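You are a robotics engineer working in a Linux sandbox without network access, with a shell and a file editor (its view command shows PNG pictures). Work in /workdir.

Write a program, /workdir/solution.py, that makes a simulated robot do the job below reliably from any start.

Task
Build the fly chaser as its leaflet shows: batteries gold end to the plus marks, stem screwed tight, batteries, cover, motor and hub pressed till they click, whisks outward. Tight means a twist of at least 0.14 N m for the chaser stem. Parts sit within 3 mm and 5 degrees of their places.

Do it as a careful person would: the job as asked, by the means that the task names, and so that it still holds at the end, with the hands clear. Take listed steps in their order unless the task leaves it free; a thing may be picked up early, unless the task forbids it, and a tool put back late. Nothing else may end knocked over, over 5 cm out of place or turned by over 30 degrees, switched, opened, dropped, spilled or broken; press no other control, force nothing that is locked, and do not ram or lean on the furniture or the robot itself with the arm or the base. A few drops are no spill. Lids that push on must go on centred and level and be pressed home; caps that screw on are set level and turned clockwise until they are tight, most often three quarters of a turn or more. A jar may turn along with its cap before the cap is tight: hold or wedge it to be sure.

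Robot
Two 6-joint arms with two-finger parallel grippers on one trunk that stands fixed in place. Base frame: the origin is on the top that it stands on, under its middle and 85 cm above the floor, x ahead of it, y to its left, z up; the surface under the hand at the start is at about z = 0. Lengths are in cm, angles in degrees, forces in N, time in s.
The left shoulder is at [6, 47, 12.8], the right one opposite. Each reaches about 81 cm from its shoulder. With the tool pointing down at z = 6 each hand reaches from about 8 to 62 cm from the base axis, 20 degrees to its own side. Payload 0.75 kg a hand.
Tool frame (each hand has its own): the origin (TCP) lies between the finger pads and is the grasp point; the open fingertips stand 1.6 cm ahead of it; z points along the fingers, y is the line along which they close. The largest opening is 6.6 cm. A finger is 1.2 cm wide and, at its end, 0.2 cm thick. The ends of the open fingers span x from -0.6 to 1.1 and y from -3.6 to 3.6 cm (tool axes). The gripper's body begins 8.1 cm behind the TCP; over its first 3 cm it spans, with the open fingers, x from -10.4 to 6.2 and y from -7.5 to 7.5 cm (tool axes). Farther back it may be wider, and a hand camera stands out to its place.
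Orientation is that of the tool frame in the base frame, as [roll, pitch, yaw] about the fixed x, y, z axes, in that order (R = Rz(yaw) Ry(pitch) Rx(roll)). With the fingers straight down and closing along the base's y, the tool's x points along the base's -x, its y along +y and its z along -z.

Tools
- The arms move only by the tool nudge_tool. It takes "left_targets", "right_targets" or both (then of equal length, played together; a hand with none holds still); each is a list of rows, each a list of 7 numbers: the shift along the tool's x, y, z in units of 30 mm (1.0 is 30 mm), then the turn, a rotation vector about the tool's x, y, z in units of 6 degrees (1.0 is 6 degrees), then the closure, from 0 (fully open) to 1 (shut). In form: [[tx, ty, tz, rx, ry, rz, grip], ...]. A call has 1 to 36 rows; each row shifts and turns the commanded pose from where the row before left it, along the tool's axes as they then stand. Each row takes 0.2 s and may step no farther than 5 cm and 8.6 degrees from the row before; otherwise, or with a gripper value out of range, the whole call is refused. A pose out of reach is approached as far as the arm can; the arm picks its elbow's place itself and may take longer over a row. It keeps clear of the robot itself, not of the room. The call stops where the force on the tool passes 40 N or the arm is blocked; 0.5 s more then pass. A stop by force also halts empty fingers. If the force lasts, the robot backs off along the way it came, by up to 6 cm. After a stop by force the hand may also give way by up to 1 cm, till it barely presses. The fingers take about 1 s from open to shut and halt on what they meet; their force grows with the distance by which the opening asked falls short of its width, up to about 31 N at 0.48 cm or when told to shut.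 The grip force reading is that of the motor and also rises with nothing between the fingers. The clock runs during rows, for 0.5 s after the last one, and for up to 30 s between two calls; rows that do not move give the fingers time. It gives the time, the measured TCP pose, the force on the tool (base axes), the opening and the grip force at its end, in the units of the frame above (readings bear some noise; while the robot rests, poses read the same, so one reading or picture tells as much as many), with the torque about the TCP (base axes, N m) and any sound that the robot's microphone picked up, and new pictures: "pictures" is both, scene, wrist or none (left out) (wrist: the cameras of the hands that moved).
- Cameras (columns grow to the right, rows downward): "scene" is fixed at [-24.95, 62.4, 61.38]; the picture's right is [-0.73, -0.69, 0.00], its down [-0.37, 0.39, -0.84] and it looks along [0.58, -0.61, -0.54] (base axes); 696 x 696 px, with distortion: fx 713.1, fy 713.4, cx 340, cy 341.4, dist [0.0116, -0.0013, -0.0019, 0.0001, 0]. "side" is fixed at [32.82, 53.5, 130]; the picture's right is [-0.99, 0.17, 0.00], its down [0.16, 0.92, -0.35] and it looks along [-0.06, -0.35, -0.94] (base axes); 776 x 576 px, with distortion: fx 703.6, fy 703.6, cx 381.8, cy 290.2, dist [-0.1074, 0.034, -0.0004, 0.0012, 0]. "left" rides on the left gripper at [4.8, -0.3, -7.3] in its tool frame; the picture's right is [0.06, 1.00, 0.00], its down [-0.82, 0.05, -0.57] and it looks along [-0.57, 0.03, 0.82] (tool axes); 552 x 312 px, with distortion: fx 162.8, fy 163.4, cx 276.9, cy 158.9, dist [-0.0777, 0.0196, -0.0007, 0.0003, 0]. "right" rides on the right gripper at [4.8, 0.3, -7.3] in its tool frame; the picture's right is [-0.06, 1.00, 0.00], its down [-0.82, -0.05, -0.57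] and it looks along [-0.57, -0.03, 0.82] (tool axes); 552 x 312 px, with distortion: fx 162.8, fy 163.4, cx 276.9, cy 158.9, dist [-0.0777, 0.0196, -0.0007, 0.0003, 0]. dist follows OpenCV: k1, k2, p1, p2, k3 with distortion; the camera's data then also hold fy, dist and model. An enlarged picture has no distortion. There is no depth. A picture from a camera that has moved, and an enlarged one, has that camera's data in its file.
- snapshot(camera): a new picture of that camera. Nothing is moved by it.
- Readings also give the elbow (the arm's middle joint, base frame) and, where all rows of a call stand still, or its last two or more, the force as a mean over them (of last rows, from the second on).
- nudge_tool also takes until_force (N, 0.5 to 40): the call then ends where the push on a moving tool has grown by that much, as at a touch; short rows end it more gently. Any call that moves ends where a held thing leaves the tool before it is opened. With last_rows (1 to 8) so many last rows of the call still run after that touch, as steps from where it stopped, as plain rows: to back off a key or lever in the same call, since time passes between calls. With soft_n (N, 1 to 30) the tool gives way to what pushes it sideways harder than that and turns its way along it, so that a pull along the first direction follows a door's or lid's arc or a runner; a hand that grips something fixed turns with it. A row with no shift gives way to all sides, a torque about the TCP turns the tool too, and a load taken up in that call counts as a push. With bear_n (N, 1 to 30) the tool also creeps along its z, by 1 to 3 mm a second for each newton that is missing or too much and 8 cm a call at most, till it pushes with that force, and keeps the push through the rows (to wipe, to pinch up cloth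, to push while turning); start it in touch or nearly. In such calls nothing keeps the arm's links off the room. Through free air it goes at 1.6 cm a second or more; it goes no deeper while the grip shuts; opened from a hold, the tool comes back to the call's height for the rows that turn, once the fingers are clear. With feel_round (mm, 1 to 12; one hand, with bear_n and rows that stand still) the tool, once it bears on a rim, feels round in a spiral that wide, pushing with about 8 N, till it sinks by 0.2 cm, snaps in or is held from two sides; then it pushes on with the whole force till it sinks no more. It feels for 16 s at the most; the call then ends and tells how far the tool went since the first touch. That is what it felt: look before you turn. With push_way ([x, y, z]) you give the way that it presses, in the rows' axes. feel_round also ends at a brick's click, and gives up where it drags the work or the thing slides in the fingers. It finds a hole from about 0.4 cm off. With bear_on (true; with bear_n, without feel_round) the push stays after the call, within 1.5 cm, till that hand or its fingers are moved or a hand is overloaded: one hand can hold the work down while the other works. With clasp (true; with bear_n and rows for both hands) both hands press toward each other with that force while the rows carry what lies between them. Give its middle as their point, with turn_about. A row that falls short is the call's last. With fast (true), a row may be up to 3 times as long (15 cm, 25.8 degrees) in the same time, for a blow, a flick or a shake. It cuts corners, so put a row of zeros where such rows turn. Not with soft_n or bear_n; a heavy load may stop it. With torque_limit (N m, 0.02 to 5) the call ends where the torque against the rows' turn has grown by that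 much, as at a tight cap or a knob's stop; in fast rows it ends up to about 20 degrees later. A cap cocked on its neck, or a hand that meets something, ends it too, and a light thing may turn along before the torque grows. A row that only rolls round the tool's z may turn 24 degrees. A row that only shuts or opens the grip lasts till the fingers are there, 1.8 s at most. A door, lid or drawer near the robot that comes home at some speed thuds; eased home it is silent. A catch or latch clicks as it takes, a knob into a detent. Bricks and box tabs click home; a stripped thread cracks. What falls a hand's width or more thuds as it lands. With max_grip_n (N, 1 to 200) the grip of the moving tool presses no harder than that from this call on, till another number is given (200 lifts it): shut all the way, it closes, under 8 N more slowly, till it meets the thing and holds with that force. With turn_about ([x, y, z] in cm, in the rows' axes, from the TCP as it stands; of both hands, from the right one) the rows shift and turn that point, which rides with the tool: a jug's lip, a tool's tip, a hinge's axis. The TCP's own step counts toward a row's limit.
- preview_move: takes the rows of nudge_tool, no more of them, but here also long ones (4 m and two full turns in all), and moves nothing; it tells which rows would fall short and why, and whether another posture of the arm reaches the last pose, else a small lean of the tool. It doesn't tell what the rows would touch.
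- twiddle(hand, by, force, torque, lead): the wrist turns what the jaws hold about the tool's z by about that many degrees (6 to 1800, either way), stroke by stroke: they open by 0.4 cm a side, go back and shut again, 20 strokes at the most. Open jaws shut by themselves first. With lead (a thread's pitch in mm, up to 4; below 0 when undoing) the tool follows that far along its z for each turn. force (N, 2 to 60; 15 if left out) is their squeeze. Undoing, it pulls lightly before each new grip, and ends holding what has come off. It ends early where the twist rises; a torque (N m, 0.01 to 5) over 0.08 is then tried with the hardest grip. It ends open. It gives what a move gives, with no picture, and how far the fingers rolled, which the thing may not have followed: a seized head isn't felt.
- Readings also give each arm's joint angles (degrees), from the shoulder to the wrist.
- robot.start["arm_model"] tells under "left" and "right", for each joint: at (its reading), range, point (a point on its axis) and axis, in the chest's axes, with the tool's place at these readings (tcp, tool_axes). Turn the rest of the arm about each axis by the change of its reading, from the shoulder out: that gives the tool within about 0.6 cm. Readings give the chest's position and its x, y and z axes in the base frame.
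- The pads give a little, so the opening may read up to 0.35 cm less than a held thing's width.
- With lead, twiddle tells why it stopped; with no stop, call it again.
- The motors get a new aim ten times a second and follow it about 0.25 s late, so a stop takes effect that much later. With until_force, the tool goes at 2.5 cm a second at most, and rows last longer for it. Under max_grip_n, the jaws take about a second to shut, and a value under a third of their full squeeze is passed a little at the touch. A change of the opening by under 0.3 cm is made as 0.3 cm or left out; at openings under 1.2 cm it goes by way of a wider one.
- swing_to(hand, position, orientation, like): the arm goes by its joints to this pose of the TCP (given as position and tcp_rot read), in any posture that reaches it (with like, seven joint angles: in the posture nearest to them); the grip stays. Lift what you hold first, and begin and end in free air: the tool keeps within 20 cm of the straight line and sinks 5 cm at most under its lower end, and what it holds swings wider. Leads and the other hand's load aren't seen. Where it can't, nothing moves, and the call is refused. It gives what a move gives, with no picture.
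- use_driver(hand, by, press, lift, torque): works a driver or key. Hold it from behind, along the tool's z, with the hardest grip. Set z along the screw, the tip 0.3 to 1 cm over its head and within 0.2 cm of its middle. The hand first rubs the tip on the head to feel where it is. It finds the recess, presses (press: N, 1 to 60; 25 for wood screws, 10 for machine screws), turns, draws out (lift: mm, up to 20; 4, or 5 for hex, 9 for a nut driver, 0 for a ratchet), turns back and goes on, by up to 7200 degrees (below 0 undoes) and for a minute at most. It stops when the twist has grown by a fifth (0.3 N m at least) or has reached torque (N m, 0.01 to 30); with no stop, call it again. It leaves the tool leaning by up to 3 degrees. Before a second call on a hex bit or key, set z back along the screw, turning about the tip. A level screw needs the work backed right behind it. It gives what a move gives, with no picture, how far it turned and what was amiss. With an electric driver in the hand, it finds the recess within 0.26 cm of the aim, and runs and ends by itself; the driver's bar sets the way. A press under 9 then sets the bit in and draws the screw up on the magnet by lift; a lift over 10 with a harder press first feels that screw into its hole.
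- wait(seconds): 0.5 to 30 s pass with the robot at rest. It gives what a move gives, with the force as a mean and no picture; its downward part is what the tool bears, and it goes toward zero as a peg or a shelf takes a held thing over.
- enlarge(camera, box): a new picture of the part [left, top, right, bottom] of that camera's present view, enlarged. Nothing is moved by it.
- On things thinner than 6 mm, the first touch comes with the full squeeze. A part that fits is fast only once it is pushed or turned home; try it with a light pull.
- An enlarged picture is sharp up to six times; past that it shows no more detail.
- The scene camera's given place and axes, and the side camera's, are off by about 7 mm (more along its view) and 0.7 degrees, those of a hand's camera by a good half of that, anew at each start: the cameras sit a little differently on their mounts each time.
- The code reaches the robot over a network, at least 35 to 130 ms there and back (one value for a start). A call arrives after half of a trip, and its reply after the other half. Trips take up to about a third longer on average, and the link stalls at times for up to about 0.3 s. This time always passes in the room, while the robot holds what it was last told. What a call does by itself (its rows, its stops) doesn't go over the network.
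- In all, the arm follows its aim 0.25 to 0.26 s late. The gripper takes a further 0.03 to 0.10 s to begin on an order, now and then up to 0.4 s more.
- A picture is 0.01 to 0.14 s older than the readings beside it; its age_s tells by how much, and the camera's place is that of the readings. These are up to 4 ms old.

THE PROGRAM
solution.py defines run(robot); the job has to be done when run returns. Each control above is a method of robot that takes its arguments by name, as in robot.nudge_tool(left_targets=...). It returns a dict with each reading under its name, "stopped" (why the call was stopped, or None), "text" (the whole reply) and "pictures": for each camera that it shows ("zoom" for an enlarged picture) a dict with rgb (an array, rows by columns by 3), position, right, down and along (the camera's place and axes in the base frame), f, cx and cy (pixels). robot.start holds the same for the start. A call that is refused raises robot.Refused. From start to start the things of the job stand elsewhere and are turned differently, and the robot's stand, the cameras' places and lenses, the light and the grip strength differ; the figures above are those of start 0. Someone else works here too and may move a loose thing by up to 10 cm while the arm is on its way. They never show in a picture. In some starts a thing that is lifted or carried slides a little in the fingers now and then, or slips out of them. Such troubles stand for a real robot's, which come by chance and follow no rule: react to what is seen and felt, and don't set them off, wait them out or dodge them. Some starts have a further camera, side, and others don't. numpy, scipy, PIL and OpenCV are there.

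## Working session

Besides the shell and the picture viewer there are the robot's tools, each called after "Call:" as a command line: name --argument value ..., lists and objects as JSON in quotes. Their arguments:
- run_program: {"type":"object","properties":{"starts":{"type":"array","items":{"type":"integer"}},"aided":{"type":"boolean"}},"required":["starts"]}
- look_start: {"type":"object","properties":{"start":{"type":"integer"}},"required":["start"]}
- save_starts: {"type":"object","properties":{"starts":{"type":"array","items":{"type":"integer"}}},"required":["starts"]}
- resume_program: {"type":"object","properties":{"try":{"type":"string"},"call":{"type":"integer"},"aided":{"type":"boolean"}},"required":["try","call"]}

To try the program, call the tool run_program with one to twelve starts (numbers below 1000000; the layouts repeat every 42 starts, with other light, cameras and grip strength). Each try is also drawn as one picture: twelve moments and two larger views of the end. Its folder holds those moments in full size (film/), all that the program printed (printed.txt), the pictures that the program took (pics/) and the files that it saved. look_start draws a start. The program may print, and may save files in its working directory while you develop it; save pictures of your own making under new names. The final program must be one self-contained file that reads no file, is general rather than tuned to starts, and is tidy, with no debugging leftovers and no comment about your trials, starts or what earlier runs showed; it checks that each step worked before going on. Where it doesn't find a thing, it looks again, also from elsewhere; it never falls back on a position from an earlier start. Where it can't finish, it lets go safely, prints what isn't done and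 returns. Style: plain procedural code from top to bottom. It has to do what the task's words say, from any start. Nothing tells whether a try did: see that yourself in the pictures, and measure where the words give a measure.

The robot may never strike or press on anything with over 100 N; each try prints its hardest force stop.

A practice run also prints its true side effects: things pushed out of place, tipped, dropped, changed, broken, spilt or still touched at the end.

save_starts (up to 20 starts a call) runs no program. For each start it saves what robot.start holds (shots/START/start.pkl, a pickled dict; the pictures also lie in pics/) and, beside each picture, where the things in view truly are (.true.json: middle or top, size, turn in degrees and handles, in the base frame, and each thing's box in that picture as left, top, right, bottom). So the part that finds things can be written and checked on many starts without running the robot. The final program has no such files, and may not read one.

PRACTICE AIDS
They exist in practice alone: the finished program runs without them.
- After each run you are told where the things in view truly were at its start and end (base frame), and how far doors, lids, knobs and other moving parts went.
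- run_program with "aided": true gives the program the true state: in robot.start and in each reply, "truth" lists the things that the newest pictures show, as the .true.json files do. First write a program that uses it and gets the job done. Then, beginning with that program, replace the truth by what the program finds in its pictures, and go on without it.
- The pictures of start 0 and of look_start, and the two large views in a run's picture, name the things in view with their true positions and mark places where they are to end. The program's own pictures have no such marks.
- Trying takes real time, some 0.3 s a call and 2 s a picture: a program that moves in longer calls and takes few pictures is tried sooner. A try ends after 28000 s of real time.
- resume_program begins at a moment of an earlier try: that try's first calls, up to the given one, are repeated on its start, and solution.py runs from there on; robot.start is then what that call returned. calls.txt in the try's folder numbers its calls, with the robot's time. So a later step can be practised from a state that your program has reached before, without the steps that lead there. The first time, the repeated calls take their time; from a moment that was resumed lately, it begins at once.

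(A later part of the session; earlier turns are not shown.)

```bash
cd /workdir; cat src/d_arm.py src/e_move.py
```

```text
# ---------------------------------------------------------------------------
# The arms: kinematics and clearance
# ---------------------------------------------------------------------------

HANDS = ('left', 'right')
OTHER = dict(left='right', right='left')
SHOULDER = dict(left=np.array([6, 47, 12.8]), right=np.array([6, -47, 12.8]))
SIGNS = dict(left=np.array([-1, 1, 1, -1, 1, -1]), right=np.ones(6))
LOWEST, HIGHEST = np.array([-175, -104, 2, -175, -105, -175]), np.array([175, 70, 178, 175, 126, 175])
UPPER_ARM, FOREARM, HAND_LENGTH = np.array([5.955, 0, 30]), 30.0, 19.98
MOUNTS = dict(left=pose(rot([-28.05, -26.48, 83.54]), (4.77, -0.27, -7.37)),
              right=pose(rot([-26.78, -28.58, 90.17]), (4.8, 0.27, -7.37)))
FULL_OPENING = 6.6


def hinge(axis, degrees):
    """Turns about the axis with this number, as a stack of poses."""
    i, j = (axis + 1) % 3, (axis + 2) % 3
    T = np.zeros(np.shape(degrees) + (4, 4)) + np.eye(4)
    T[..., i, i] = T[..., j, j] = np.cos(np.radians(degrees))
    T[..., j, i] = np.sin(np.radians(degrees))
    T[..., i, j] = -T[..., j, i]
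    return T


def links(hand, joints):
    """The poses of upper arm, forearm and tool, for one set of joint angles or many."""
    a = np.moveaxis(joints * SIGNS[hand], -1, 0)
    upper = shift(SHOULDER[hand]) @ hinge(2, a[0]) @ hinge(1, a[1])
    fore = upper @ shift(UPPER_ARM) @ hinge(1, a[2])
    return upper, fore, fore @ shift(FOREARM * Z) @ hinge(2, a[3]) @ hinge(1, a[4]) @ hinge(2, a[5]) @ shift(HAND_LENGTH * Z)


def tool_at(hand, joints):
    return links(hand, joints)[2]


def joints_for(hand, T, near=None):
    """Joint angles for tool poses, with the wrist least twisted or nearest to a posture; nan where out of reach."""
    x, y, z = np.moveaxis(T[..., :3, 3] - HAND_LENGTH * T[..., :3, 2] - SHOULDER[hand], -1, 0)
    upper, kink = norm(UPPER_ARM), np.arctan2(UPPER_ARM[0], UPPER_ARM[2])
    cos = (x ** 2 + y ** 2 + z ** 2 - upper ** 2 - FOREARM ** 2) / (2 * upper * FOREARM)
    bend = np.arccos(np.where(abs(cos) < 1, cos, np.nan))
    lean = np.arctan2(np.hypot(x, y), z) - np.arctan2(FOREARM * np.sin(bend), upper + FOREARM * cos)
    arm = np.degrees([np.arctan2(y, x), lean - kink, bend + kink])
    M = hinge(1, -arm[1] - arm[2]) @ hinge(2, -arm[0]) @ T
    both = [np.stack([*arm, *np.degrees([np.arctan2(k * M[..., 1, 2], k * M[..., 0, 2]), k * np.arccos(M[..., 2, 2].clip(-1, 1)),
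                                         np.arctan2(k * M[..., 2, 1], -k * M[..., 2, 0])])], -1) * SIGNS[hand] for k in BOTH]
    cost = [abs(q[..., 3:4]) if near is None else abs(q - near)[..., 3:5].sum(-1, keepdims=True) for q in both]
    return np.where(cost[0] < cost[1], *both)


def joint_room(joints):
    """Degrees that a posture keeps from the joints' stops and from the straight elbow."""
    room = np.minimum(np.minimum(joints - LOWEST, HIGHEST - joints).min(-1), joints[..., 2] - 22)
    return np.nan_to_num(room, nan=-99)


def ball_row(a, b, radius, count):
    return np.column_stack([np.linspace(a, b, count), np.full(count, radius)])


FINGER_BALLS = np.concatenate([ball_row((x0, y, z), (x1, y, z), r, 4) for x0, x1, y, z, r in (
    (-0.4, 0.85, 0.1, 1.48, 0.1), (-0.4, 0.9, 0.18, 1.0, 0.17), (-0.4, 0.9, 0.3, 0.45, 0.26), (-0.45, 0.9, 0.47, -0.2, 0.36),
    (-0.6, 0.95, 0.7, -1.0, 0.5), (-0.8, 1.05, 0.97, -2.0, 0.65), (-1.1, 1.4, 1.3, -3.2, 0.85), (-1.6, 1.7, 1.6, -4.8, 1.15),
    (-0.7, 0.7, 1.9, -6.8, 1.4))])
HAND_BALLS = np.concatenate([
    ball_row((-1.0, -6.1, -9.3), (-1.0, 6.1, -9.3), 1.7, 7), ball_row((1.0, -6.1, -9.3), (1.0, 6.1, -9.3), 1.7, 7),
    ball_row((0, 0, -12.2), (0, 0, -20), 3.5, 4), ball_row((3.2, 0, -9), (5, 0, -8), 1.3, 2),
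    ball_row((-6.7, -1.2, -12), (-6.7, 1.2, -12), 1.9, 2), ball_row((-8.9, -1.2, -10.8), (-8.9, 1.2, -10.8), 1.9, 2),
    ball_row((-4, 0, -12), (-4, 0, -12), 1.8, 1)])
FOREARM_BALLS = np.concatenate([ball_row((0, 0, 0), (0, 0, 0), 5, 1), ball_row((0, 0, 4), (0, 0, 27), 3.9, 7)])
UPPER_BALLS = ball_row((0, 0, 14), (0, 0, 30), 3.6, 5)
FINGERS = 2 * len(FINGER_BALLS)


def carried(T, balls):
    """Balls, given in the frame of a pose or of a stack of poses, in the world."""
    middles = balls[:, :3] @ np.swapaxes(T[..., :3, :3], -1, -2) + T[..., None, :3, 3]
    return np.concatenate([middles, np.broadcast_to(balls[:, 3:], middles.shape[:-1] + (1,))], -1)


def hand_balls(opening):
    return np.concatenate([(FINGER_BALLS + [0, opening / 2, 0, 0]) * [1, k, 1, 1] for k in BOTH] + [HAND_BALLS])


def arm_balls(hand, joints, tool_balls):
    """Balls that cover an arm, beginning with those that ride on its tool."""
    upper, fore, tool = links(hand, joints)
    return np.concatenate([carried(tool, tool_balls), carried(fore, FOREARM_BALLS), carried(upper, UPPER_BALLS)], -2)


def off_box(points, low, high):
    out = np.maximum(low - points, points - high)
    return norm(np.maximum(out, 0)) + np.minimum(out.max(-1), 0)


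def clearance(balls, bodies, most=4.0):
    """How far each ball is from the bodies, less the leeway that a body asks for."""
    flat = balls.reshape(-1, 4).astype(np.float32)
    room = np.full(len(flat), most, np.float32)
    for body in bodies:
        radii = flat[:, 3] + np.float32(body.get('leeway', 0))
        if 'balls' in body:
            local, middles = flat[:, :3], body['balls'][:, :3]
            rows = np.flatnonzero(off_box(local, middles.min(0) - 5, middles.max(0) + 5) - radii < room)
            apart = cdist(local[rows], middles) - body['balls'][:, 3]
            room[rows] = np.minimum(room[rows], apart.min(1) - radii[rows])
            continue
        bounds = body['shape']['bounds']
        local = apply(inv(body['T']), flat[:, :3]).astype(np.float32)
        near = np.flatnonzero(off_box(local, bounds[:, 0].min(0), bounds[:, 1].max(0)) - radii < room)
        for (low, high), planes in zip(bounds, body['shape']['planes']) if len(near) else ():
            apart = off_box(local[near], low, high) - radii[near]
            close = apart < room[near]
            rows = near[close]
            outside = (local[rows] @ planes[:, :3].T + planes[:, 3]).max(1) - radii[rows]
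            room[rows] = np.minimum(room[rows], np.maximum(apart[close], outside))
    return room.reshape(balls.shape[:-1])


# ---------------------------------------------------------------------------
# Moving.  Poses and postures are the true ones: the readings plus the offsets found by calibration.
# ---------------------------------------------------------------------------

STICTION = np.array([0.24, 0.58, 0.46, 0.12, 0.08, 0.3])
DOWN = rot(180 * Y)
HOME = {hand: joints_for(hand, pose(DOWN, (24, 0.8 * SHOULDER[hand][1], 30))) for hand in HANDS}
state = {}


class Trouble(Exception):
    """A step did not work."""


def begin(robot):
    state.clear()
    state.update(robot=robot, reading=robot.start, stirred=False, doubt=0.0, things=[], random=np.random.default_rng(0))
    for hand in HANDS:
        state[hand] = dict(offsets=np.zeros(6), mount=MOUNTS[hand].copy(), closure=0.0, held=None, command=None, way=np.zeros(6))


def read_tool(hand):
    reading = state['reading']
    return pose(Rotation.from_euler('xyz', reading[hand + '_tcp_rot'], degrees=True).as_matrix(), reading[hand + '_position'])


def read_joints(hand):
    """The joint readings, sharpened by the finer reading of the tool's place."""
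    joints = np.delete(state['reading'][hand + '_joint angles'], 2)
    miss = read_tool(hand)[:3, 3] - tool_at(hand, joints)[:3, 3]
    return joints + np.linalg.lstsq(jacobian(hand, joints)[:3], miss, rcond=0.05)[0]


def jacobian(hand, joints, point=(0, 0, 0)):
    """The shift of a point on the tool, and the tool's turn, per degree of each joint."""
    T = tool_at(hand, joints) @ shift(point)
    return np.column_stack([gap(T, near @ shift(point)) for near in tool_at(hand, joints + 0.01 * np.eye(6))]) / 0.01


def posture(hand):
    return read_joints(hand) + state[hand]['offsets']


def tool(hand):
    return tool_at(hand, posture(hand))


def opening(hand):
    return state['reading'][hand + '_opening']


def call(control, **arguments):
    """Uses a control of the robot and keeps the readings, and the places of held things, up to date."""
    before = {hand: read_joints(hand) for hand in HANDS}
    reply = getattr(state['robot'], control)(**arguments)
    state['reading'], state['stirred'] = reply, control != 'wait'
    for hand in HANDS:
        arm, went = state[hand], read_joints(hand) - before[hand]
        arm['way'] = np.where(abs(went) > 0.12, np.sign(went), arm['way'])
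        if reply['stopped']:
            arm['command'] = None
        if arm['held'] is not None:
            arm['held']['T'] = tool(hand) @ arm['held']['in_hand']
    return reply


def sag(hand, joints):
    """How far the arm's weight pulls each joint off its command."""
    return 1.18 * jacobian(hand, joints, -HAND_LENGTH * Z)[2] + 1.05 * jacobian(hand, joints)[2] * [0, 0, 0, 1, 1, 0]


def swing(hand, joints):
    """Goes to a posture along a straight line in joint space."""
    command = joints - state[hand]['offsets'] + sag(hand, joints) + STICTION * np.clip(joints - posture(hand), -1, 1)
    T = tool_at(hand, command)
    reply = call('swing_to', hand=hand, position=T[:3, 3].tolist(), like=np.insert(command, 2, 0).tolist(),
                 orientation=Rotation.from_matrix(T[:3, :3]).as_euler('xyz', degrees=True).tolist())
    if not reply['stopped']:
        state[hand]['command'] = command
    return reply


def send(hand, commands, **options):
    """Runs through commanded joint angles, one row for each."""
    arm = state[hand]
    poses = tool_at(hand, np.vstack([arm['command'], commands]))
    steps = np.linalg.inv(poses[:-1]) @ poses[1:]
    rows = [[*(D[:3, 3] / 3).tolist(), *(rotvec(D) / 6).tolist(), arm['closure']] for D in steps]
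    arm['way'] = np.clip(arm['way'] + (commands[-1] - arm['command']) / STICTION, -1, 1)
    arm['command'] = commands[-1]
    return call('nudge_tool', pictures='none', **{hand + '_targets': rows}, **options)


def follow(hand, postures, **options):
    """Follows postures closely: each joint's command leads by its stiction in the way that it is going."""
    arm = state[hand]
    now = last = posture(hand)
    if arm['command'] is None:
        arm['command'] = read_joints(hand)
    way, commands = arm['way'], []
    for joints in postures:
        going = abs(joints - last) > 0.08
        way, last = np.where(going, np.sign(joints - last), way), np.where(going, joints, last)
        commands.append(arm['command'] + joints - now + STICTION * (way - arm['way']))
    return send(hand, np.array(commands), **options)


def line_of(A, B, pace):
    """Evenly spaced poses from A, which is left out, to B."""
    step = gap(A, B)
    count = int(min(max(norm(step[:3]) / pace, norm(step[3:]) / 6), 35)) + 1
    return np.array([moved(A, step * k / count) for k in range(1, count + 1)])


def glide(hand, T, pace=1.5, **options):
    """Moves the tool along a straight line, by so many cm a row."""
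    postures = joints_for(hand, line_of(tool(hand), T, pace), posture(hand))
    if joint_room(postures).min() < 0:
        raise Trouble('the way is out of reach')
    return follow(hand, postures, **options)


def settle(hand, T, point=(0, 0, 0), within=0.04, way=Z):
    """Brings a point on the tool to where it is at pose T; across a way, the light wrist joints make up the last of the miss."""
    across = np.eye(3) - np.outer(way, way)
    for _ in range(6):
        now = posture(hand)
        miss = gap(tool(hand) @ shift(point), T @ shift(point))
        if norm(across @ miss[:3]) < within and abs(miss[:3] @ way) < 0.15 and norm(miss[3:]) < 0.9:
            break
        step = joints_for(hand, T, now) - now
        if abs(miss[:3] @ way) < 0.15 and norm(miss[3:]) < 0.9 and abs(step[3:5]).max() < 0.7 and norm(miss[:3]) < 0.2:
            step = np.zeros(6)
            step[3:5] = np.linalg.lstsq(across @ jacobian(hand, now, point)[:3, 3:5], across @ miss[:3], rcond=0.2)[0]
        follow(hand, [now + step])


def grip(hand, width):
    arm = state[hand]
    arm['closure'] = float(np.clip(1 - width / FULL_OPENING, 0, 1))
    return call('nudge_tool', pictures='none', **{hand + '_targets': [[0.0] * 6 + [arm['closure']]]})


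def things_but(*left_out):
    return [body for body in state['things'] if not any(body is other for other in left_out)]


def arm_body(hand):
    return dict(balls=arm_balls(hand, posture(hand), hand_balls(opening(hand))))


def obstacles(hand, *left_out):
    return things_but(state[hand]['held'], *left_out) + [arm_body(OTHER[hand])]


def tool_balls(hand):
    balls, held = hand_balls(opening(hand)), state[hand]['held']
    return balls if held is None else np.vstack([balls, carried(held['in_hand'], held['shape']['skin'])])


def room_at(hand, postures, bodies, balls=None):
    """The clearance of the arm, and of what it holds, at postures."""
    return clearance(arm_balls(hand, postures, tool_balls(hand) if balls is None else balls), bodies).min(-1)


def strides(hand, a, b, length):
    """How many pieces a joint move must be cut into for no part of the arm to go farther than a length in each."""
    return int(abs(b - a) @ [0.9, 0.9, 0.7, 0.3, 0.4, 0.22] / length) + 1


def route(hand, goal, margin=2.8):
    """Postures, joined by straight joint moves, that lead clear of everything to the goal."""
    start, bodies, balls = posture(hand), obstacles(hand), tool_balls(hand)
    ends = room_at(hand, np.array([start, goal]), bodies, balls)
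    for count in (0, 30, 120, 300):
        seeds = np.array([start, goal, (start + goal) / 2, HOME[hand]])
        vias = seeds[np.arange(count) % 4] + state['random'].normal(size=(count, 6)) * [14, 14, 14, 25, 25, 25] - [0, 10, 0, 0, 0, 0]
        vias = vias[(joint_room(vias) > 3) & (vias[:, 2] < 140)]
        nodes = np.vstack([start, goal, vias[room_at(hand, vias, bodies, balls) > margin] if count else vias])
        cost = cdist(*[nodes * [1, 1, 1, 0.5, 0.6, 0.3]] * 2) + 20
        free = set()
        for _ in range(150):
            far, before = dijkstra(cost, indices=1, return_predecessors=True)
            if np.isinf(far[0]):
                break
            path = [0]
            while path[-1] != 1:
                path.append(before[path[-1]])
            for a, b in zip(path, path[1:]):
                if (a, b) not in free:
                    way = np.linspace(nodes[a], nodes[b], strides(hand, nodes[a], nodes[b], 3) + 1)
                    apart = norm(tool_at(hand, way)[:, None, :3, 3] - tool_at(hand, nodes[:2])[:, :3, 3])
                    needed = np.minimum((ends - 0.3 + 0.15 * apart).min(1), margin)
                    if (room_at(hand, way, bodies, balls) < needed).any():
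                        cost[a, b] = cost[b, a] = np.inf
                        break
                    free.add((a, b))
            else:
                return nodes[path]
    raise Trouble(f'no free way for the {hand} arm')


def travel(hand, goal):
    """Takes the arm to a posture by a free way."""
    path = route(hand, goal)
    for a, b in zip(path, path[1:]):
        places = tool_at(hand, np.linspace(a, b, 9))[:, :3, 3]
        count = int(max(norm(np.diff(places, axis=0)).sum() / 28, (places[[0, -1], 2].min() - places[:, 2].min()) / 2.5)) + 1
        for joints in np.linspace(a, b, count + 1)[1:]:
            if swing(hand, joints)['stopped']:
                raise Trouble(f'the {hand} arm was stopped on its way')


def park(hand):
    if abs(posture(hand) - HOME[hand]).max() > 4:
        travel(hand, HOME[hand])
```

```bash
cd /workdir; cat src/c_fit.py
```

```text
# ---------------------------------------------------------------------------
# Fitting the shapes to the edges in pictures
# ---------------------------------------------------------------------------

def project(view, points):
    """Pixels and depths of world points in a view."""
    c = apply(inv(view['T']), points)
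    depth = c[..., 2]
    return c[..., :2] / np.maximum(depth, 0.3)[..., None] * view['f'] + view['c'], depth


def rays(view, pixels):
    """World directions through pixels, scaled to a depth of 1."""
    d = (np.asarray(pixels, float) - view['c']) / view['f']
    return np.concatenate([d, np.ones_like(d[..., :1])], -1) @ view['T'][:3, :3].T


def in_picture(view, pixels, margin=0):
    height, width = view['rgb'].shape[:2]
    return ((pixels > margin) & (pixels < [width - 1 - margin, height - 1 - margin])).all(-1)


def likeness(rgb, paint):
    """How well colours suit a paint, from 0 to 1."""
    r, g, b = np.moveaxis(rgb.astype(np.float32), -1, 0)
    top = np.maximum(np.maximum(r, g), b)
    scale = top + 12
    vivid = (top - np.minimum(np.minimum(r, g), b)) / scale
    if paint == TEAL:
        return ramp((np.minimum(g, b) - r) / scale, 0.08, 0.24) * ramp(abs(g - b) / scale, 0.36, 0.22) * ramp(top, 18, 40)
    if paint == RED:
        return ramp((r - g - 1.5 * np.maximum(g - b, 0)) / scale, 0.12, 0.34) * ramp((b - g) / scale, 0.17, 0.08)
    if paint == PINK:
        return ramp((r - g) / scale, 0.1, 0.26) * ramp((b - g) / scale, 0.02, 0.11) * ramp(top, 25, 55)
    if paint == BLUE:
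        return ramp((b - np.maximum(r, g)) / scale, 0.1, 0.3)
    if paint == GOLD:
        return ramp((g - b) / scale, 0.2, 0.42) * ramp((r - g) / scale, -0.05, 0.05) * ramp(top, 25, 60)
    if paint == BLACK:
        return ramp(top, 125, 65) * ramp(vivid * scale, 55, 25)
    if paint == WHITE:
        return ramp(top, 45, 120) * ramp(vivid, 0.42, 0.22)
    if paint == WOOD:
        return ramp((r - b) / scale, 0.1, 0.24) * ramp((g - b) / scale, 0.04, 0.12) * ramp((r - g) / scale, 0.0, 0.07)
    if paint == GREEN:
        return ramp((g - np.maximum(r, b)) / scale, 0.1, 0.25)
    if paint == HOLE:
        return ramp(top, 190, 110)
    return np.full(top.shape, 0.6, np.float32)


def cast(shape, T, origin, directions):
    """Where rays first meet a shape: their depths and the solids that they meet."""
    origin = apply(inv(T), origin)
    directions = (directions @ T[:3, :3]).astype(np.float32)
    depth = np.full(len(directions), np.inf)
    solid = np.full(len(directions), -1)
    facing = np.zeros((len(directions), 3))
    to_balls = shape['balls'][:, :3] - origin
    along = unit(directions) @ to_balls.T
    near = norm(to_balls) ** 2 - along ** 2 < shape['balls'][:, 3] ** 2
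    for k in np.flatnonzero(near.any(0)):
        rows, planes = np.flatnonzero(near[:, k]), shape['planes'][k]
        slope = directions[rows] @ planes[:, :3].T + np.float32(1e-9)
        t = (-planes[:, 3] - planes[:, :3] @ origin).astype(np.float32) / slope
        enter = np.where(slope < 0, t, -np.inf)
        face = enter.argmax(1)
        enter = enter[np.arange(len(rows)), face]
        hit = (enter < np.where(slope > 0, t, np.inf).min(1)) & (enter > 0) & (enter < depth[rows])
        depth[rows[hit]], solid[rows[hit]], facing[rows[hit]] = enter[hit], k, planes[face[hit], :3]
    return depth, solid, facing @ T[:3, :3].T


def cast_all(bodies, origin, directions):
    """Depth, paint and surface normal of what rays meet first among the bodies."""
    depth = np.full(len(directions), np.inf)
    paint = np.full(len(directions), NOTHING)
    facing = np.zeros((len(directions), 3))
    for body in bodies:
        d, solid, n = cast(body['shape'], body['T'], origin, directions)
        hit = d < depth
        depth[hit], paint[hit], facing[hit] = d[hit], body['shape']['paint'][solid[hit]], n[hit]
    return depth, paint, facing


def outline(view, body, bodies, count):
    """Points on a body's visible edges, with the paints on both sides of them."""
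    shape, T, eye = body['shape'], body['T'], view['T'][:3, 3]
    ends = shape['points'][shape['edges']]
    front = np.einsum('ijk,ik->ij', shape['sides'], apply(inv(T), eye) - ends[:, 0]) > 0
    edge = np.flatnonzero((front[:, 0] != front[:, 1]) | (front.all(1) & shape['sharp']))
    px, depth = project(view, apply(T, ends[edge]))
    size = np.array(view['rgb'].shape[1::-1])
    length = norm(np.diff(np.clip(px, 0, size), axis=1)[:, 0]).clip(0, 1e4) * (depth.min(1) > 1)
    full = norm(px[:, 1] - px[:, 0]).clip(0, 4000) * (length > 0)
    spacing = max(length.sum() / count, 2.5)
    marks = np.arange(spacing / 2, full.sum(), spacing)
    which = np.searchsorted(np.cumsum(full), marks)
    part = (np.cumsum(full)[which] - marks) / full[which]
    edge, across = edge[which], unit(px[which, 1] - px[which, 0]) @ [[0, 1], [-1, 0]]
    local = ends[edge, 0] + part[:, None] * (ends[edge, 1] - ends[edge, 0])
    px, depth = project(view, apply(T, local))
    keep = in_picture(view, px, 4)
    edge, part, across, local, px, depth = (a[keep] for a in (edge, part, across, local, px, depth))
    looks = rays(view, np.concatenate([px, px - 2 * across, px + 2 * across]))
    d, paint, facing = (np.split(a, 3) for a in cast_all(bodies, eye, looks))
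    same = paint[1] == paint[2]
    with np.errstate(invalid='ignore'):
        crease = (np.sum(facing[1] * facing[2], 1) < 0.6) | (abs(d[1] - d[2]) > 0.8)
    keep = (d[0] > depth - 0.04) & (~same | (crease & (paint[1] != NOTHING) & (paint[1] != BLACK)))
    keep &= (paint[1] != HIDDEN) & (paint[2] != HIDDEN)
    return dict(edge=edge[keep], part=part[keep], local=local[keep], px=px[keep], across=across[keep],
                paints=np.column_stack(paint[1:])[keep], spacing=spacing)


def edge_scores(view, line, reach):
    """Adds to an outline where, and how clearly, fitting edges lie across it."""
    steps = np.arange(-reach - 4, reach + 5)
    grid = line['px'][:, None] + steps[None, :, None] * line['across'][:, None]
    along = (line['across'] @ [[0, 1], [-1, 0]])[:, None]
    colour = sum(cv2.remap(view['rgb'], (grid + k * along).astype(np.float32), None, cv2.INTER_LINEAR,
                           borderMode=cv2.BORDER_REPLICATE) for k in (-1, 0, 1)) / 3
    change = norm(colour[:, 2:] - colour[:, :-2])
    before, here, after = change[:, 2:-4], change[:, 3:-3], change[:, 4:-2]
    sides = (colour[:, 1:-7] + colour[:, 2:-6]) / 2, (colour[:, 6:-2] + colour[:, 7:-1]) / 2
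    score = (here > before) * (here >= after) * here ** 2 / (here ** 2 + (6 + 0.05 * norm(colour[:, 4:-4])) ** 2)
    for k in (0, 1):
        own, other = line['paints'][:, k], line['paints'][:, 1 - k]
        for paint in np.unique(own[own != NOTHING]):
            rows = own == paint
            score[rows] *= 0.03 + 0.97 * likeness(sides[k][rows], paint)
            rows &= other != paint
            score[rows] *= 1 - (0.85 if paint in PLAIN else 0.3) * likeness(sides[1 - k][rows], paint)
    score[line['paints'][:, 0] == line['paints'][:, 1]] *= 0.5
    line['score'] = score
    line['offset'] = steps[4:-4] + np.clip(0.5 * (after - before) / (2 * here - before - after + 1e-6), -0.5, 0.5)


def pull(view, body, line, blur):
    """How far each outline point is from the picture's edge, and how sure that is."""
    world = apply(body['T'], line['local'])
    px, depth = project(view, world)
    off = line['offset'] - np.sum((px - line['px']) * line['across'], 1)[:, None]
    weight = line['score'] * np.exp(-0.5 * (off / blur) ** 2)
    weight *= weight / (weight.max(1, keepdims=True) + 1e-9)
    total = weight.sum(1)
    slope = np.column_stack([line['across'] * view['f'], -np.sum(line['across'] * (px - view['c']), 1)])
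    slope = slope / np.maximum(depth, 1)[:, None] @ view['T'][:3, :3].T
    return (weight * off).sum(1) / (total + 1e-9), total / (total + 0.25), slope, world


def spread(shift_cm, turn_deg, R=np.eye(3)):
    """The information matrix of a pose that is known to so many cm and degrees along the axes of R."""
    both = np.kron(np.eye(2), R)
    return both @ np.diag(np.r_[np.ones(3) * shift_cm, np.ones(3) * turn_deg] ** -2.0) @ both.T


def fit(views, bodies, reach=12, rigs=(), count=260):
    """Moves the bodies that have an 'info', and the rigs that carry the views, till edges and shapes agree.

    Bodies with 'used' take part, the others only hide things.  Each used body gets a 'match' from 0 to 1."""
    used = [b for b in bodies if b.get('used', 'info' in b)]
    free = [b for b in bodies if 'info' in b] + list(rigs)
    slot = {id(node): slice(6 * k, 6 * k + 6) for k, node in enumerate(free)}
    priors = [node.get('prior', node['T']) for node in free]
    mounts = [inv(v['rig']['T']) @ v['T'] if id(v.get('rig')) in slot else None for v in views]
    lines, H = [], np.zeros((6 * len(free),) * 2)
    for width in [w for w in (reach, reach // 2) if w > 7] + [6, 4]:
        lines = [(v, b, outline(v, b, bodies + v.get('hiders', []), count)) for v in views for b in used]
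        lines = [entry for entry in lines if len(entry[2]['px']) > 3]
        for view, body, line in lines:
            edge_scores(view, line, width)
        for blur in np.geomspace(width / 2, max(width / 6, 0.9), 5 if free else 0):
            H, push = np.zeros((6 * len(free),) * 2), np.zeros(6 * len(free))
            for view, body, line in lines:
                error, weight, slope, world = pull(view, body, line, blur)
                J = np.zeros((len(error), len(push)))
                for node, sign in ((body, 1), (view.get('rig'), -1)):
                    if id(node) in slot:
                        J[:, slot[id(node)]] = sign * np.c_[slope, np.radians(np.cross(world - node['T'][:3, 3], slope))]
                weight = weight / (0.6 * blur) ** 2 / np.sqrt(max(weight.sum() / 12, 1))
                H += J.T @ (J * weight[:, None])
                push += J.T @ (error * weight)
            for node, prior in zip(free, priors):
                H[slot[id(node)], slot[id(node)]] += node['info']
                push[slot[id(node)]] += node['info'] @ gap(node['T'], prior)
            step = np.linalg.solve(H, push)
            for node in free:
                node['T'] = moved(node['T'], step[slot[id(node)]])
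            for view, mount in zip(views, mounts):
                if mount is not None:
                    view['T'] = view['rig']['T'] @ mount
    for body in used:
        sure = [pull(v, b, line, 1.2)[1] for v, b, line in lines if b is body]
        body['seen'] = sum(map(len, sure))
        body['proof'] = sum((pull(v, b, line, 1.2)[1] - 0.33).sum() * line['spacing'] for v, b, line in lines if b is body)
        body['match'] = np.mean(np.concatenate(sure)) / 0.8 if sure else 0.0
    for node in free:
        node['cov'] = np.linalg.inv(H)[slot[id(node)], slot[id(node)]]
    return lines


def sight_map(view, bodies):
    """Which pixels are not covered by the fingers or by these bodies."""
    height, width = view['rgb'].shape[:2]
    grid = np.mgrid[2:width:5, 2:height:5].T
    depth = cast_all(bodies + view.get('hiders', []), view['T'][:3, 3], rays(view, grid.reshape(-1, 2)))[0]
    free = cv2.erode(np.isinf(depth).reshape(grid.shape[:2]).astype(np.uint8), np.ones((3, 3)))
    return np.pad(cv2.resize(free, (width - 2, height - 2), interpolation=cv2.INTER_NEAREST), 1)


def nearness_maps(view, radius):
    """For each pixel, whether each paint, and an edge of each of 8 directions, is near."""
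    if radius not in view['maps']:
        dx, dy = (cv2.Sobel(view['rgb'], cv2.CV_32F, *d, scale=0.25) for d in ((1, 0), (0, 1)))
        xx, xy, yy = (dx * dx).sum(2), (dx * dy).sum(2), (dy * dy).sum(2)
        power = np.hypot(xx - yy, 2 * xy)
        strength = power / (power + (7 + 0.05 * norm(view['rgb'])) ** 2)
        bins = np.arctan2(2 * xy, xx - yy) * 4 / np.pi
        layers = [likeness(view['rgb'], paint) for paint in range(PAINTS)]
        layers += [strength * (abs((bins - k + 4) % 8 - 4) < 0.8) for k in range(8)]
        disc = cv2.getStructuringElement(cv2.MORPH_ELLIPSE, (2 * radius + 1,) * 2)
        layers = np.array([cv2.blur(cv2.dilate((255 * layer).astype(np.uint8), disc), (radius | 1,) * 2) for layer in layers])
        layers[[NOTHING, HIDDEN, STEEL, HOLE]] = 255
        view['maps'][radius] = layers
    return view['maps'][radius]


def disc_of(radius, step, plane=(X, Y)):
    grid = np.mgrid[-radius:radius + step / 2:step, -radius:radius + step / 2:step].reshape(2, -1).T
    return grid[norm(grid) <= radius + step / 2] @ np.array(plane)


def search(views, shape, poses, shifts, slack=0.35):
    """Tries a shape at these poses, each with all the shifts.  Returns the best score and shifted pose for each."""
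    found = []
    for T in poses:
        body, total, count = dict(shape=shape, T=T), np.zeros(len(shifts)), np.full(len(shifts), 10.0)
        for view in views:
            line = outline(view, body, [body], 60)
            if len(line['px']) < 5:
                continue
            points = apply(inv(view['T']) @ T, line['local']).astype(np.float32)
            maps = nearness_maps(view, 2 ** int(np.clip(np.log2(slack * view['f'] / np.median(points[:, 2])) + 0.5, 0, 4)))
            x, y, z = points.T[:, :, None] + (shifts @ view['T'][:3, :3]).T[:, None].astype(np.float32)
            _, height, width = maps.shape
            zoom = np.float32(view['f']) / np.maximum(z, 1)
            cell = (y * zoom + np.float32(view['c'][1] + 0.5)).clip(0, height - 1).astype(np.int32) * width
            cell += (x * zoom + np.float32(view['c'][0] + 0.5)).clip(0, width - 1).astype(np.int32)
            bins = PAINTS + np.rint(np.arctan2(*line['across'].T[::-1]) * 8 / np.pi).astype(int) % 8
            edge, left, right = (maps.take(cell + (layer * height * width)[:, None]) for layer in (bins, *line['paints'].T))
            shown = view['open'].take(cell)
            total += ((edge * shown).astype(np.float32) * left * right).sum(0) / 255 ** 3
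            count += 0.25 * len(cell) + 0.75 * shown.sum(0)
        best = np.argmax(total / count)
        found.append((total[best] / count[best], shift(shifts[best]) @ T))
    return found
```

```bash
cd /workdir; cat src/f_look.py src/g_find.py
```

```text
# ---------------------------------------------------------------------------
# Taking pictures with the hands' cameras
# ---------------------------------------------------------------------------

def picture(hand, middle=None, half_width=None):
    """An enlarged picture about a pixel of the hand's camera, or its whole view."""
    if state['stirred']:
        call('wait', seconds=0.5)
    size = np.array(state['robot'].start['pictures'][hand]['rgb'].shape[1::-1])
    half = size / 2 if half_width is None else np.clip(half_width, size[0] / 12, size[0] / 2) * size / size[0]
    middle = np.clip(size / 2 if middle is None else middle, half, size - half)
    frame = np.r_[middle - half, middle + half].round().astype(int).tolist()
    shot = state['robot'].enlarge(camera=hand, box=frame)['pictures']['zoom']
    view = dict(hand=hand, joints=read_joints(hand), f=shot['f'], c=np.array([shot['cx'], shot['cy']]),
                rgb=cv2.GaussianBlur(shot['rgb'].astype(np.float32), (0, 0), 0.7), maps={},
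                hiders=[dict(shape=make_shape(finger_solids(opening(hand), HIDDEN)))])
    return dict(place_view(view), open=sight_map(view, []))


def place_view(view):
    """Puts a view where the calibration says that it was taken from."""
    arm = state[view['hand']]
    T = tool_at(view['hand'], view['joints'] + arm['offsets'])
    view['T'], view['hiders'][0]['T'] = T @ arm['mount'], T
    return view


def lens(hand, T):
    shot = state['robot'].start['pictures'][hand]
    return dict(T=T @ state[hand]['mount'], f=shot['f'], c=np.array([shot['cx'], shot['cy']]), rgb=shot['rgb'])


def close_up(hand, points, slack):
    """A picture that is filled by these points and some cm about them."""
    camera = lens(hand, tool(hand))
    px, depth = project(camera, points)
    low, high = px.min(0), px.max(0)
    half = (high - low) / 2 + slack * camera['f'] / max(depth.mean(), 3)
    return picture(hand, (low + high) / 2, max(half[0], half[1] * camera['rgb'].shape[1] / camera['rgb'].shape[0]))


def corners_of(body):
    return apply(body['T'], body['shape']['points'])


def viewpoints(hand, point, distances, steepness, count=900):
    """Postures from which the camera sees a point past the fingers, and the directions that it looks in."""
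    random, mount = state['random'], state[hand]['mount']
    dip, bearing = np.radians(random.uniform(*steepness, count)), random.uniform(0, 2 * np.pi, count)
    looks = np.column_stack([np.cos(dip) * np.cos(bearing), np.cos(dip) * np.sin(bearing), -np.sin(dip)])
    ahead = unit(np.column_stack([random.uniform(-0.35, 0.35, count), random.uniform(-0.52, -0.36, count), np.ones(count)]))
    ahead = ahead @ mount[:3, :3].T
    R = frames(random.normal(size=(count, 3)), looks) @ np.swapaxes(frames(X, ahead), 1, 2)
    T = np.zeros((count, 4, 4)) + np.eye(4)
    T[:, :3, :3], T[:, :3, 3] = R, point - random.uniform(*distances, count)[:, None] * looks - R @ mount[:3, 3]
    postures = joints_for(hand, T, posture(hand))
    keep = np.flatnonzero((joint_room(postures) > 6) & (abs(postures[:, 3]) < 110) & (postures[:, 2] < 140))
    keep = keep[room_at(hand, postures[keep], obstacles(hand)) > 3.2]
    return postures[keep], looks[keep]


def effort(hand, postures):
    return norm((postures - posture(hand)) * [1, 1, 1, 0.6, 0.6, 0.4])


def share_in_sight(hand, joints, points, bodies):
    """The share of the points that the hand's camera would see from a posture."""
    T, other = tool_at(hand, joints), arm_body(OTHER[hand])['balls'][FINGERS:]
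    camera = lens(hand, T)
    eye, fingers = camera['T'][:3, 3], dict(shape=make_shape(finger_solids(opening(hand), HIDDEN)), T=T)
    passing = cdist(np.linspace(eye, points.mean(0), 12), other[:, :3]) - other[:, 3]
    clear = (cast_all(bodies + [fingers], eye, points - eye)[0] > 0.97) & in_picture(camera, project(camera, points)[0], 6)
    return clear.mean() * (passing.min() > 0.5)


def look_at(hand, points, bodies, earlier=(), distances=(14, 22), steepness=(45, 85), slack=2.0):
    """Takes a close-up of points from where these bodies do not hide them, and from another side than in earlier views."""
    middle = points.mean(0)
    for farther in (0, 8, 16):
        postures, looks = viewpoints(hand, middle, np.add(distances, farther), steepness)
        cost = effort(hand, postures)
        for view in earlier:
            cost += 6 * np.maximum(45 - angle(looks, middle - view['T'][:3, 3]), 0)
        best = np.argsort(cost)[:20]
        hidden = np.array([1 - share_in_sight(hand, joints, points, bodies) for joints in postures[best]])
        if len(best) and hidden.min() < 0.35:
            travel(hand, postures[best[np.argmin(cost[best] + 400 * hidden)]])
            return close_up(hand, points, slack)
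    raise Trouble(f'the {hand} camera finds no free view')


# ---------------------------------------------------------------------------
# Calibration: the cameras' seats from the fingers, the joints' offsets from sightings of things that lie still
# ---------------------------------------------------------------------------

def find_mount(hand):
    view = picture(hand, (277, 159), 125)
    view['rig'] = rig = dict(T=MOUNTS[hand].copy(), info=spread(0.3, 0.4))
    view['T'], view['hiders'] = rig['T'].copy(), []
    fingers = dict(shape=make_shape(finger_solids(FULL_OPENING, BLACK)), T=np.eye(4), used=True)
    for reach in (30, 8):
        fit([view], [fingers], reach, [rig])
    if fingers['match'] < 0.6:
        return False
    state[hand]['mount'] = state[hand]['seat'] = rig['T']
    return True


def sighting(view, body, doubt):
    """Where the camera was with respect to a body, if the body shows well within so many cm of its place."""
    shown, view = dict(shape=body['shape'], T=body['T'], used=True), dict(view)
    if doubt > 0.6:
        poses = [moved(body['T'], np.r_[0, 0, 0, 0, 0, k * doubt]) for k in (-1, 0, 1)]
        shown['T'] = max(search([view], body['shape'], poses, disc_of(doubt, 0.3)), key=lambda found: found[0])[1]
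    view['rig'] = rig = dict(T=view['T'], info=spread(3, 6))
    for reach in (16, 7):
        fit([view], [shown], reach, [rig])
    if shown['match'] < 0.42 or shown['seen'] < 60:
        return []
    root = np.linalg.cholesky(np.linalg.inv(rig['cov'] + np.linalg.inv(spread(0.04, 0.08)))).T
    return [dict(hand=view['hand'], joints=view['joints'], body=body, camera=inv(shown['T']) @ view['T'], root=root)]


def lever(arm):
    """Turns a small move of a rigid thing about one point into the same move about a point that lies so far from it."""
    return np.block([[np.eye(3), np.radians(np.cross(np.eye(3), arm).T)], [np.zeros((3, 3)), np.eye(3)]])


def solve_offsets(sightings, marks):
    """Finds the offsets, mounts and poses of the marks that explain the sightings best.  Returns each sighting's misfit."""
    doubts = np.r_[[0.7, 0.5, 0.5, 2.5, 2.5, 2.5, 0.015, 0.015, 0.03, 0.3, 0.3, 0.3] * 2, [6] * 6 * len(marks)]
    for softness in (1000, 100, 30, 10, 5, 4, 4, 4):
        x = np.concatenate([np.r_[state[hand]['offsets'], gap(np.eye(4), state[hand]['mount'] @ inv(state[hand]['seat']))]
                            for hand in HANDS] + [np.zeros(6)] * len(marks))
        rows, errors, misfits = [np.diag(1 / doubts)], [x / doubts], []
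        for s in sightings:
            arm, J = state[s['hand']], np.zeros((6, len(x)))
            T = tool_at(s['hand'], s['joints'] + arm['offsets'])
            camera = T @ arm['mount']
            i, j = 12 * HANDS.index(s['hand']), 24 + 6 * [mark is s['body'] for mark in marks].index(True)
            J[:, i:i + 6] = jacobian(s['hand'], s['joints'] + arm['offsets'], arm['mount'][:3, 3])
            J[:, i + 6:i + 12] = lever((camera - T)[:3, 3]) @ np.kron(np.eye(2), T[:3, :3])
            J[:, j:j + 6] = -lever((camera - s['body']['T'])[:3, 3])
            error = s['root'] @ gap(s['body']['T'] @ s['camera'], camera)
            weight = (1 + (norm(error) / softness) ** 2) ** -0.5
            rows, errors, misfits = rows + [weight * s['root'] @ J], errors + [weight * error], misfits + [norm(error)]
        for k, mark in enumerate(marks):
            if mark['name'] == 'board':
                rows.append(np.eye(len(x))[26 + 6 * k:29 + 6 * k] / 0.05)
                errors.append(np.r_[mark['T'][2, 3], rotvec(mark['T'])[:2]] / 0.05)
        step = -np.linalg.lstsq(np.vstack(rows), np.concatenate(errors), rcond=None)[0]
        for hand, part in zip(HANDS, step[:24].reshape(2, 12)):
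            state[hand]['offsets'] = state[hand]['offsets'] + part[:6]
            state[hand]['mount'] = moved(np.eye(4), part[6:]) @ state[hand]['mount']
        for mark, part in zip(marks, step[24:].reshape(-1, 6)):
            mark['T'] = moved(mark['T'], part)
    return np.array(misfits)


# ---------------------------------------------------------------------------
# Finding things in the pictures
# ---------------------------------------------------------------------------

UPRIGHT, UPSIDE_DOWN, ON_LEFT, ON_RIGHT, ON_END = (0, 0, 0), (180, 0, 0), (90, 0, 0), (-90, 0, 0), (0, -90, 0)
# For each part: the paint to look for and about how many square cm of it show, the step between the yaws that are
# tried, and the ways that it may lie, each with the span of yaws that look different.  The likely ways come first.
PARTS = dict(
    base=dict(paint=TEAL, area=110, step=10, likely=1, rests=[(UPRIGHT, 360)]),
    battery=dict(paint=BLUE, area=7, step=20, likely=1, rests=[(UPRIGHT, 360), (ON_END, 1), ((0, 90, 0), 1)]),
    cover=dict(paint=WHITE, area=50, step=12, likely=1, rests=[(UPRIGHT, 180), (ON_LEFT, 360), (ON_END, 360), (UPSIDE_DOWN, 180)]),
    stem=dict(paint=None, step=7.5, likely=1, rests=[(UPRIGHT, 1), (ON_LEFT, 360)]),
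    motor=dict(paint=TEAL, area=18, step=20, likely=1, rests=[(ON_LEFT, 360), (UPRIGHT, 1)]),
    hub=dict(paint=RED, area=12, step=15, likely=3, rests=[(UPRIGHT, 180), (ON_LEFT, 360), (UPSIDE_DOWN, 180), (ON_END, 360)]),
    whisk=dict(paint=PINK, area=30, step=8, likely=4, rests=[((0, 5, 0), 360), (ON_LEFT, 360), (ON_RIGHT, 360), (UPSIDE_DOWN, 360)]))
CELL = 0.5
GROUND = np.moveaxis(np.mgrid[7:58:CELL, -42:60:CELL, 1.8:2], 0, -1)[:, :, 0]


def named(name):
    return [body for body in state['things'] if body['name'] == name]


def middle_of(body):
    corners = body['shape']['points']
    return apply(body['T'], (corners.min(0) + corners.max(0)) / 2)


def on_board(points, margin=0.0):
    return np.any([(abs(apply(inv(board['T']), points)[..., :2]) < board['shape']['bounds'][0, 1, :2] - margin).all(-1)
                   for board in named('board')], 0)


def resting(name, rest, yaw, point):
    """The pose of a part that lies at a point."""
    body = make_body(name, turn(yaw * Z) @ turn(rest))
    return shift(*(point - middle_of(body))[:2], BOARD_Z * on_board(point) - corners_of(body)[:, 2].min()) @ body['T']


def at_pixels(image, view, points):
    """What an image of the view's size holds where these points show, and 0 outside."""
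    px, depth = project(view, points)
    inside = in_picture(view, px) & (depth > 1)
    px = np.where(inside[..., None], px, 0).round().astype(int)
    return image[px[..., 1], px[..., 0]] * inside


def solid_things(*left_out):
    return [body for body in things_but(*left_out) if body['name'] not in ('table', 'board', 'zone')]


def unexplained(views, *left_out):
    """Copies of views in which the known things are covered up."""
    return [dict(view, open=sight_map(view, solid_things(*left_out))) for view in views]


def paint_map(views, paint):
    """How much of a paint shows at each place of the table."""
    total, weight = np.zeros(GROUND.shape[:2]), np.full(GROUND.shape[:2], 0.05)
    for view in views:
        sight = at_pixels(view['open'], view, GROUND) * unit(view['T'][:3, 3] - GROUND)[..., 2] ** 3
        total += sight * at_pixels(nearness_maps(view, 4)[paint], view, GROUND) / 255
        weight += sight
    return total / weight


def patches(views, paint, area):
    """The middles of the patches of a paint, first those whose area is nearest to this; white stands out only on the board."""
    mask = (paint_map(views, paint) > 0.35) & ((paint != WHITE) | on_board(GROUND, 1.5))
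    count, labels = cv2.connectedComponents(cv2.morphologyEx(mask.astype(np.uint8), cv2.MORPH_CLOSE, np.ones((3, 3))))
    cells = [GROUND[labels == k] for k in range(1, count)]
    cells = sorted((c for c in cells if len(c) * CELL ** 2 > area / 12), key=lambda c: abs(np.log(len(c) * CELL ** 2 / area)))
    return [(c.min(0) + c.max(0)) / 2 for c in cells[:6]]


def best_views(views, points, count):
    """The views that show these points best, from different sides."""
    toward = np.array([view['T'][:3, 3] for view in views]) - np.mean(points, 0)
    worth = np.array([at_pixels(view['open'], view, points).mean() ** 2 * min(view['f'] / far, 14)
                      for view, far in zip(views, norm(toward))]) * unit(toward)[:, 2]
    chosen = []
    while len(chosen) < count and worth.max() > 0.2:
        chosen.append(views[worth.argmax()])
        worth *= (0.3 + 0.7 * ramp(angle(toward, toward[worth.argmax()]), 0, 30)) * (worth < worth.max())
    return chosen


def guesses(views, name, point, radius, rests):
    """The best scores and poses of a part near a point: for each way of lying, two that point differently."""
    part, found = PARTS[name], []
    near = best_views(views, point + disc_of(radius, radius / 2), 2 if part['paint'] in PLAIN else 4)
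    for rest, span in rests:
        poses = [resting(name, rest, yaw, point) for yaw in np.arange(0, span, part['step'])]
        tried = sorted(search(near, SHAPES[name], poses, disc_of(radius, 0.45)), key=lambda guess: -guess[0])
        found += tried[:1] + [guess for guess in tried if norm(gap(guess[1], tried[0][1])[3:]) > 70][:1]
    return found


def refine(views, body, reach, doubt=(0.8, 10, np.eye(3)), stands_for=None):
    """Fits a body to views, among the other things; returns how well it matches."""
    trial = dict(shape=body['shape'], T=body['T'], info=spread(*doubt))
    others = [other for other in things_but(body, stands_for) if other['name'] not in ('table', 'zone', 'trunk')]
    fit(views, [trial] + [dict(shape=other['shape'], T=other['T']) for other in others], reach, count=160)
    body.update({key: trial[key] for key in ('T', 'match', 'seen', 'proof', 'cov')})
    return body['match'] if body['seen'] > 25 else 0.0


def skin_of(body):
    return apply(body['T'], body['shape']['skin'][:, :3])


def fitted(views, name, found, stands_for=None):
    """The best guesses that match once they are fitted, and lie on the table and not within other things."""
    found = sorted(found, key=lambda guess: -guess[0])[:6]
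    bodies = [make_body(name, T) for score, T in found if score > max(0.6 * found[0][0], 0.08)]
    bodies = [body for body in bodies if refine(best_views(views, skin_of(body), 4), body, 10, stands_for=stands_for) > 0.38]
    return [body for body in bodies if corners_of(body)[:, 2].min() < 3.5
            and clearance(carried(body['T'], body['shape']['skin']), solid_things(stands_for)).min() > -1.2]


def find_near(views, name, point, radius, rests, stands_for=None):
    """The pose of a part near a point that most of the views' edges speak for."""
    bodies = fitted(views, name, guesses(views, name, point, radius, rests), stands_for)
    return max(bodies, key=lambda body: body['proof'] * (1 + 0.1 * body['T'][2, 2]), default=None)


def candidates(views, name, any_way=False):
    """Yields the places on the table where a part may lie, the likeliest first."""
    part, views = PARTS[name], unexplained(views)
    rests, weak = part['rests'][:None if any_way else part['likely']], []
    for point in patches(views, part['paint'], part['area']) if part['paint'] else ():
        body = find_near(views, name, point, 4, rests)
        if body is not None and body['match'] > 0.55:
            yield body
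        elif body is not None:
            weak.append(body)
    yield from sorted(weak, key=lambda body: -body['match'])
    if part['paint'] not in PLAIN:
        found = [guess for point in GROUND[8::18, 8::18].reshape(-1, 3) for guess in guesses(views, name, point, 6.4, rests)]
        yield from sorted(fitted(views, name, found), key=lambda body: -body['match'])
```

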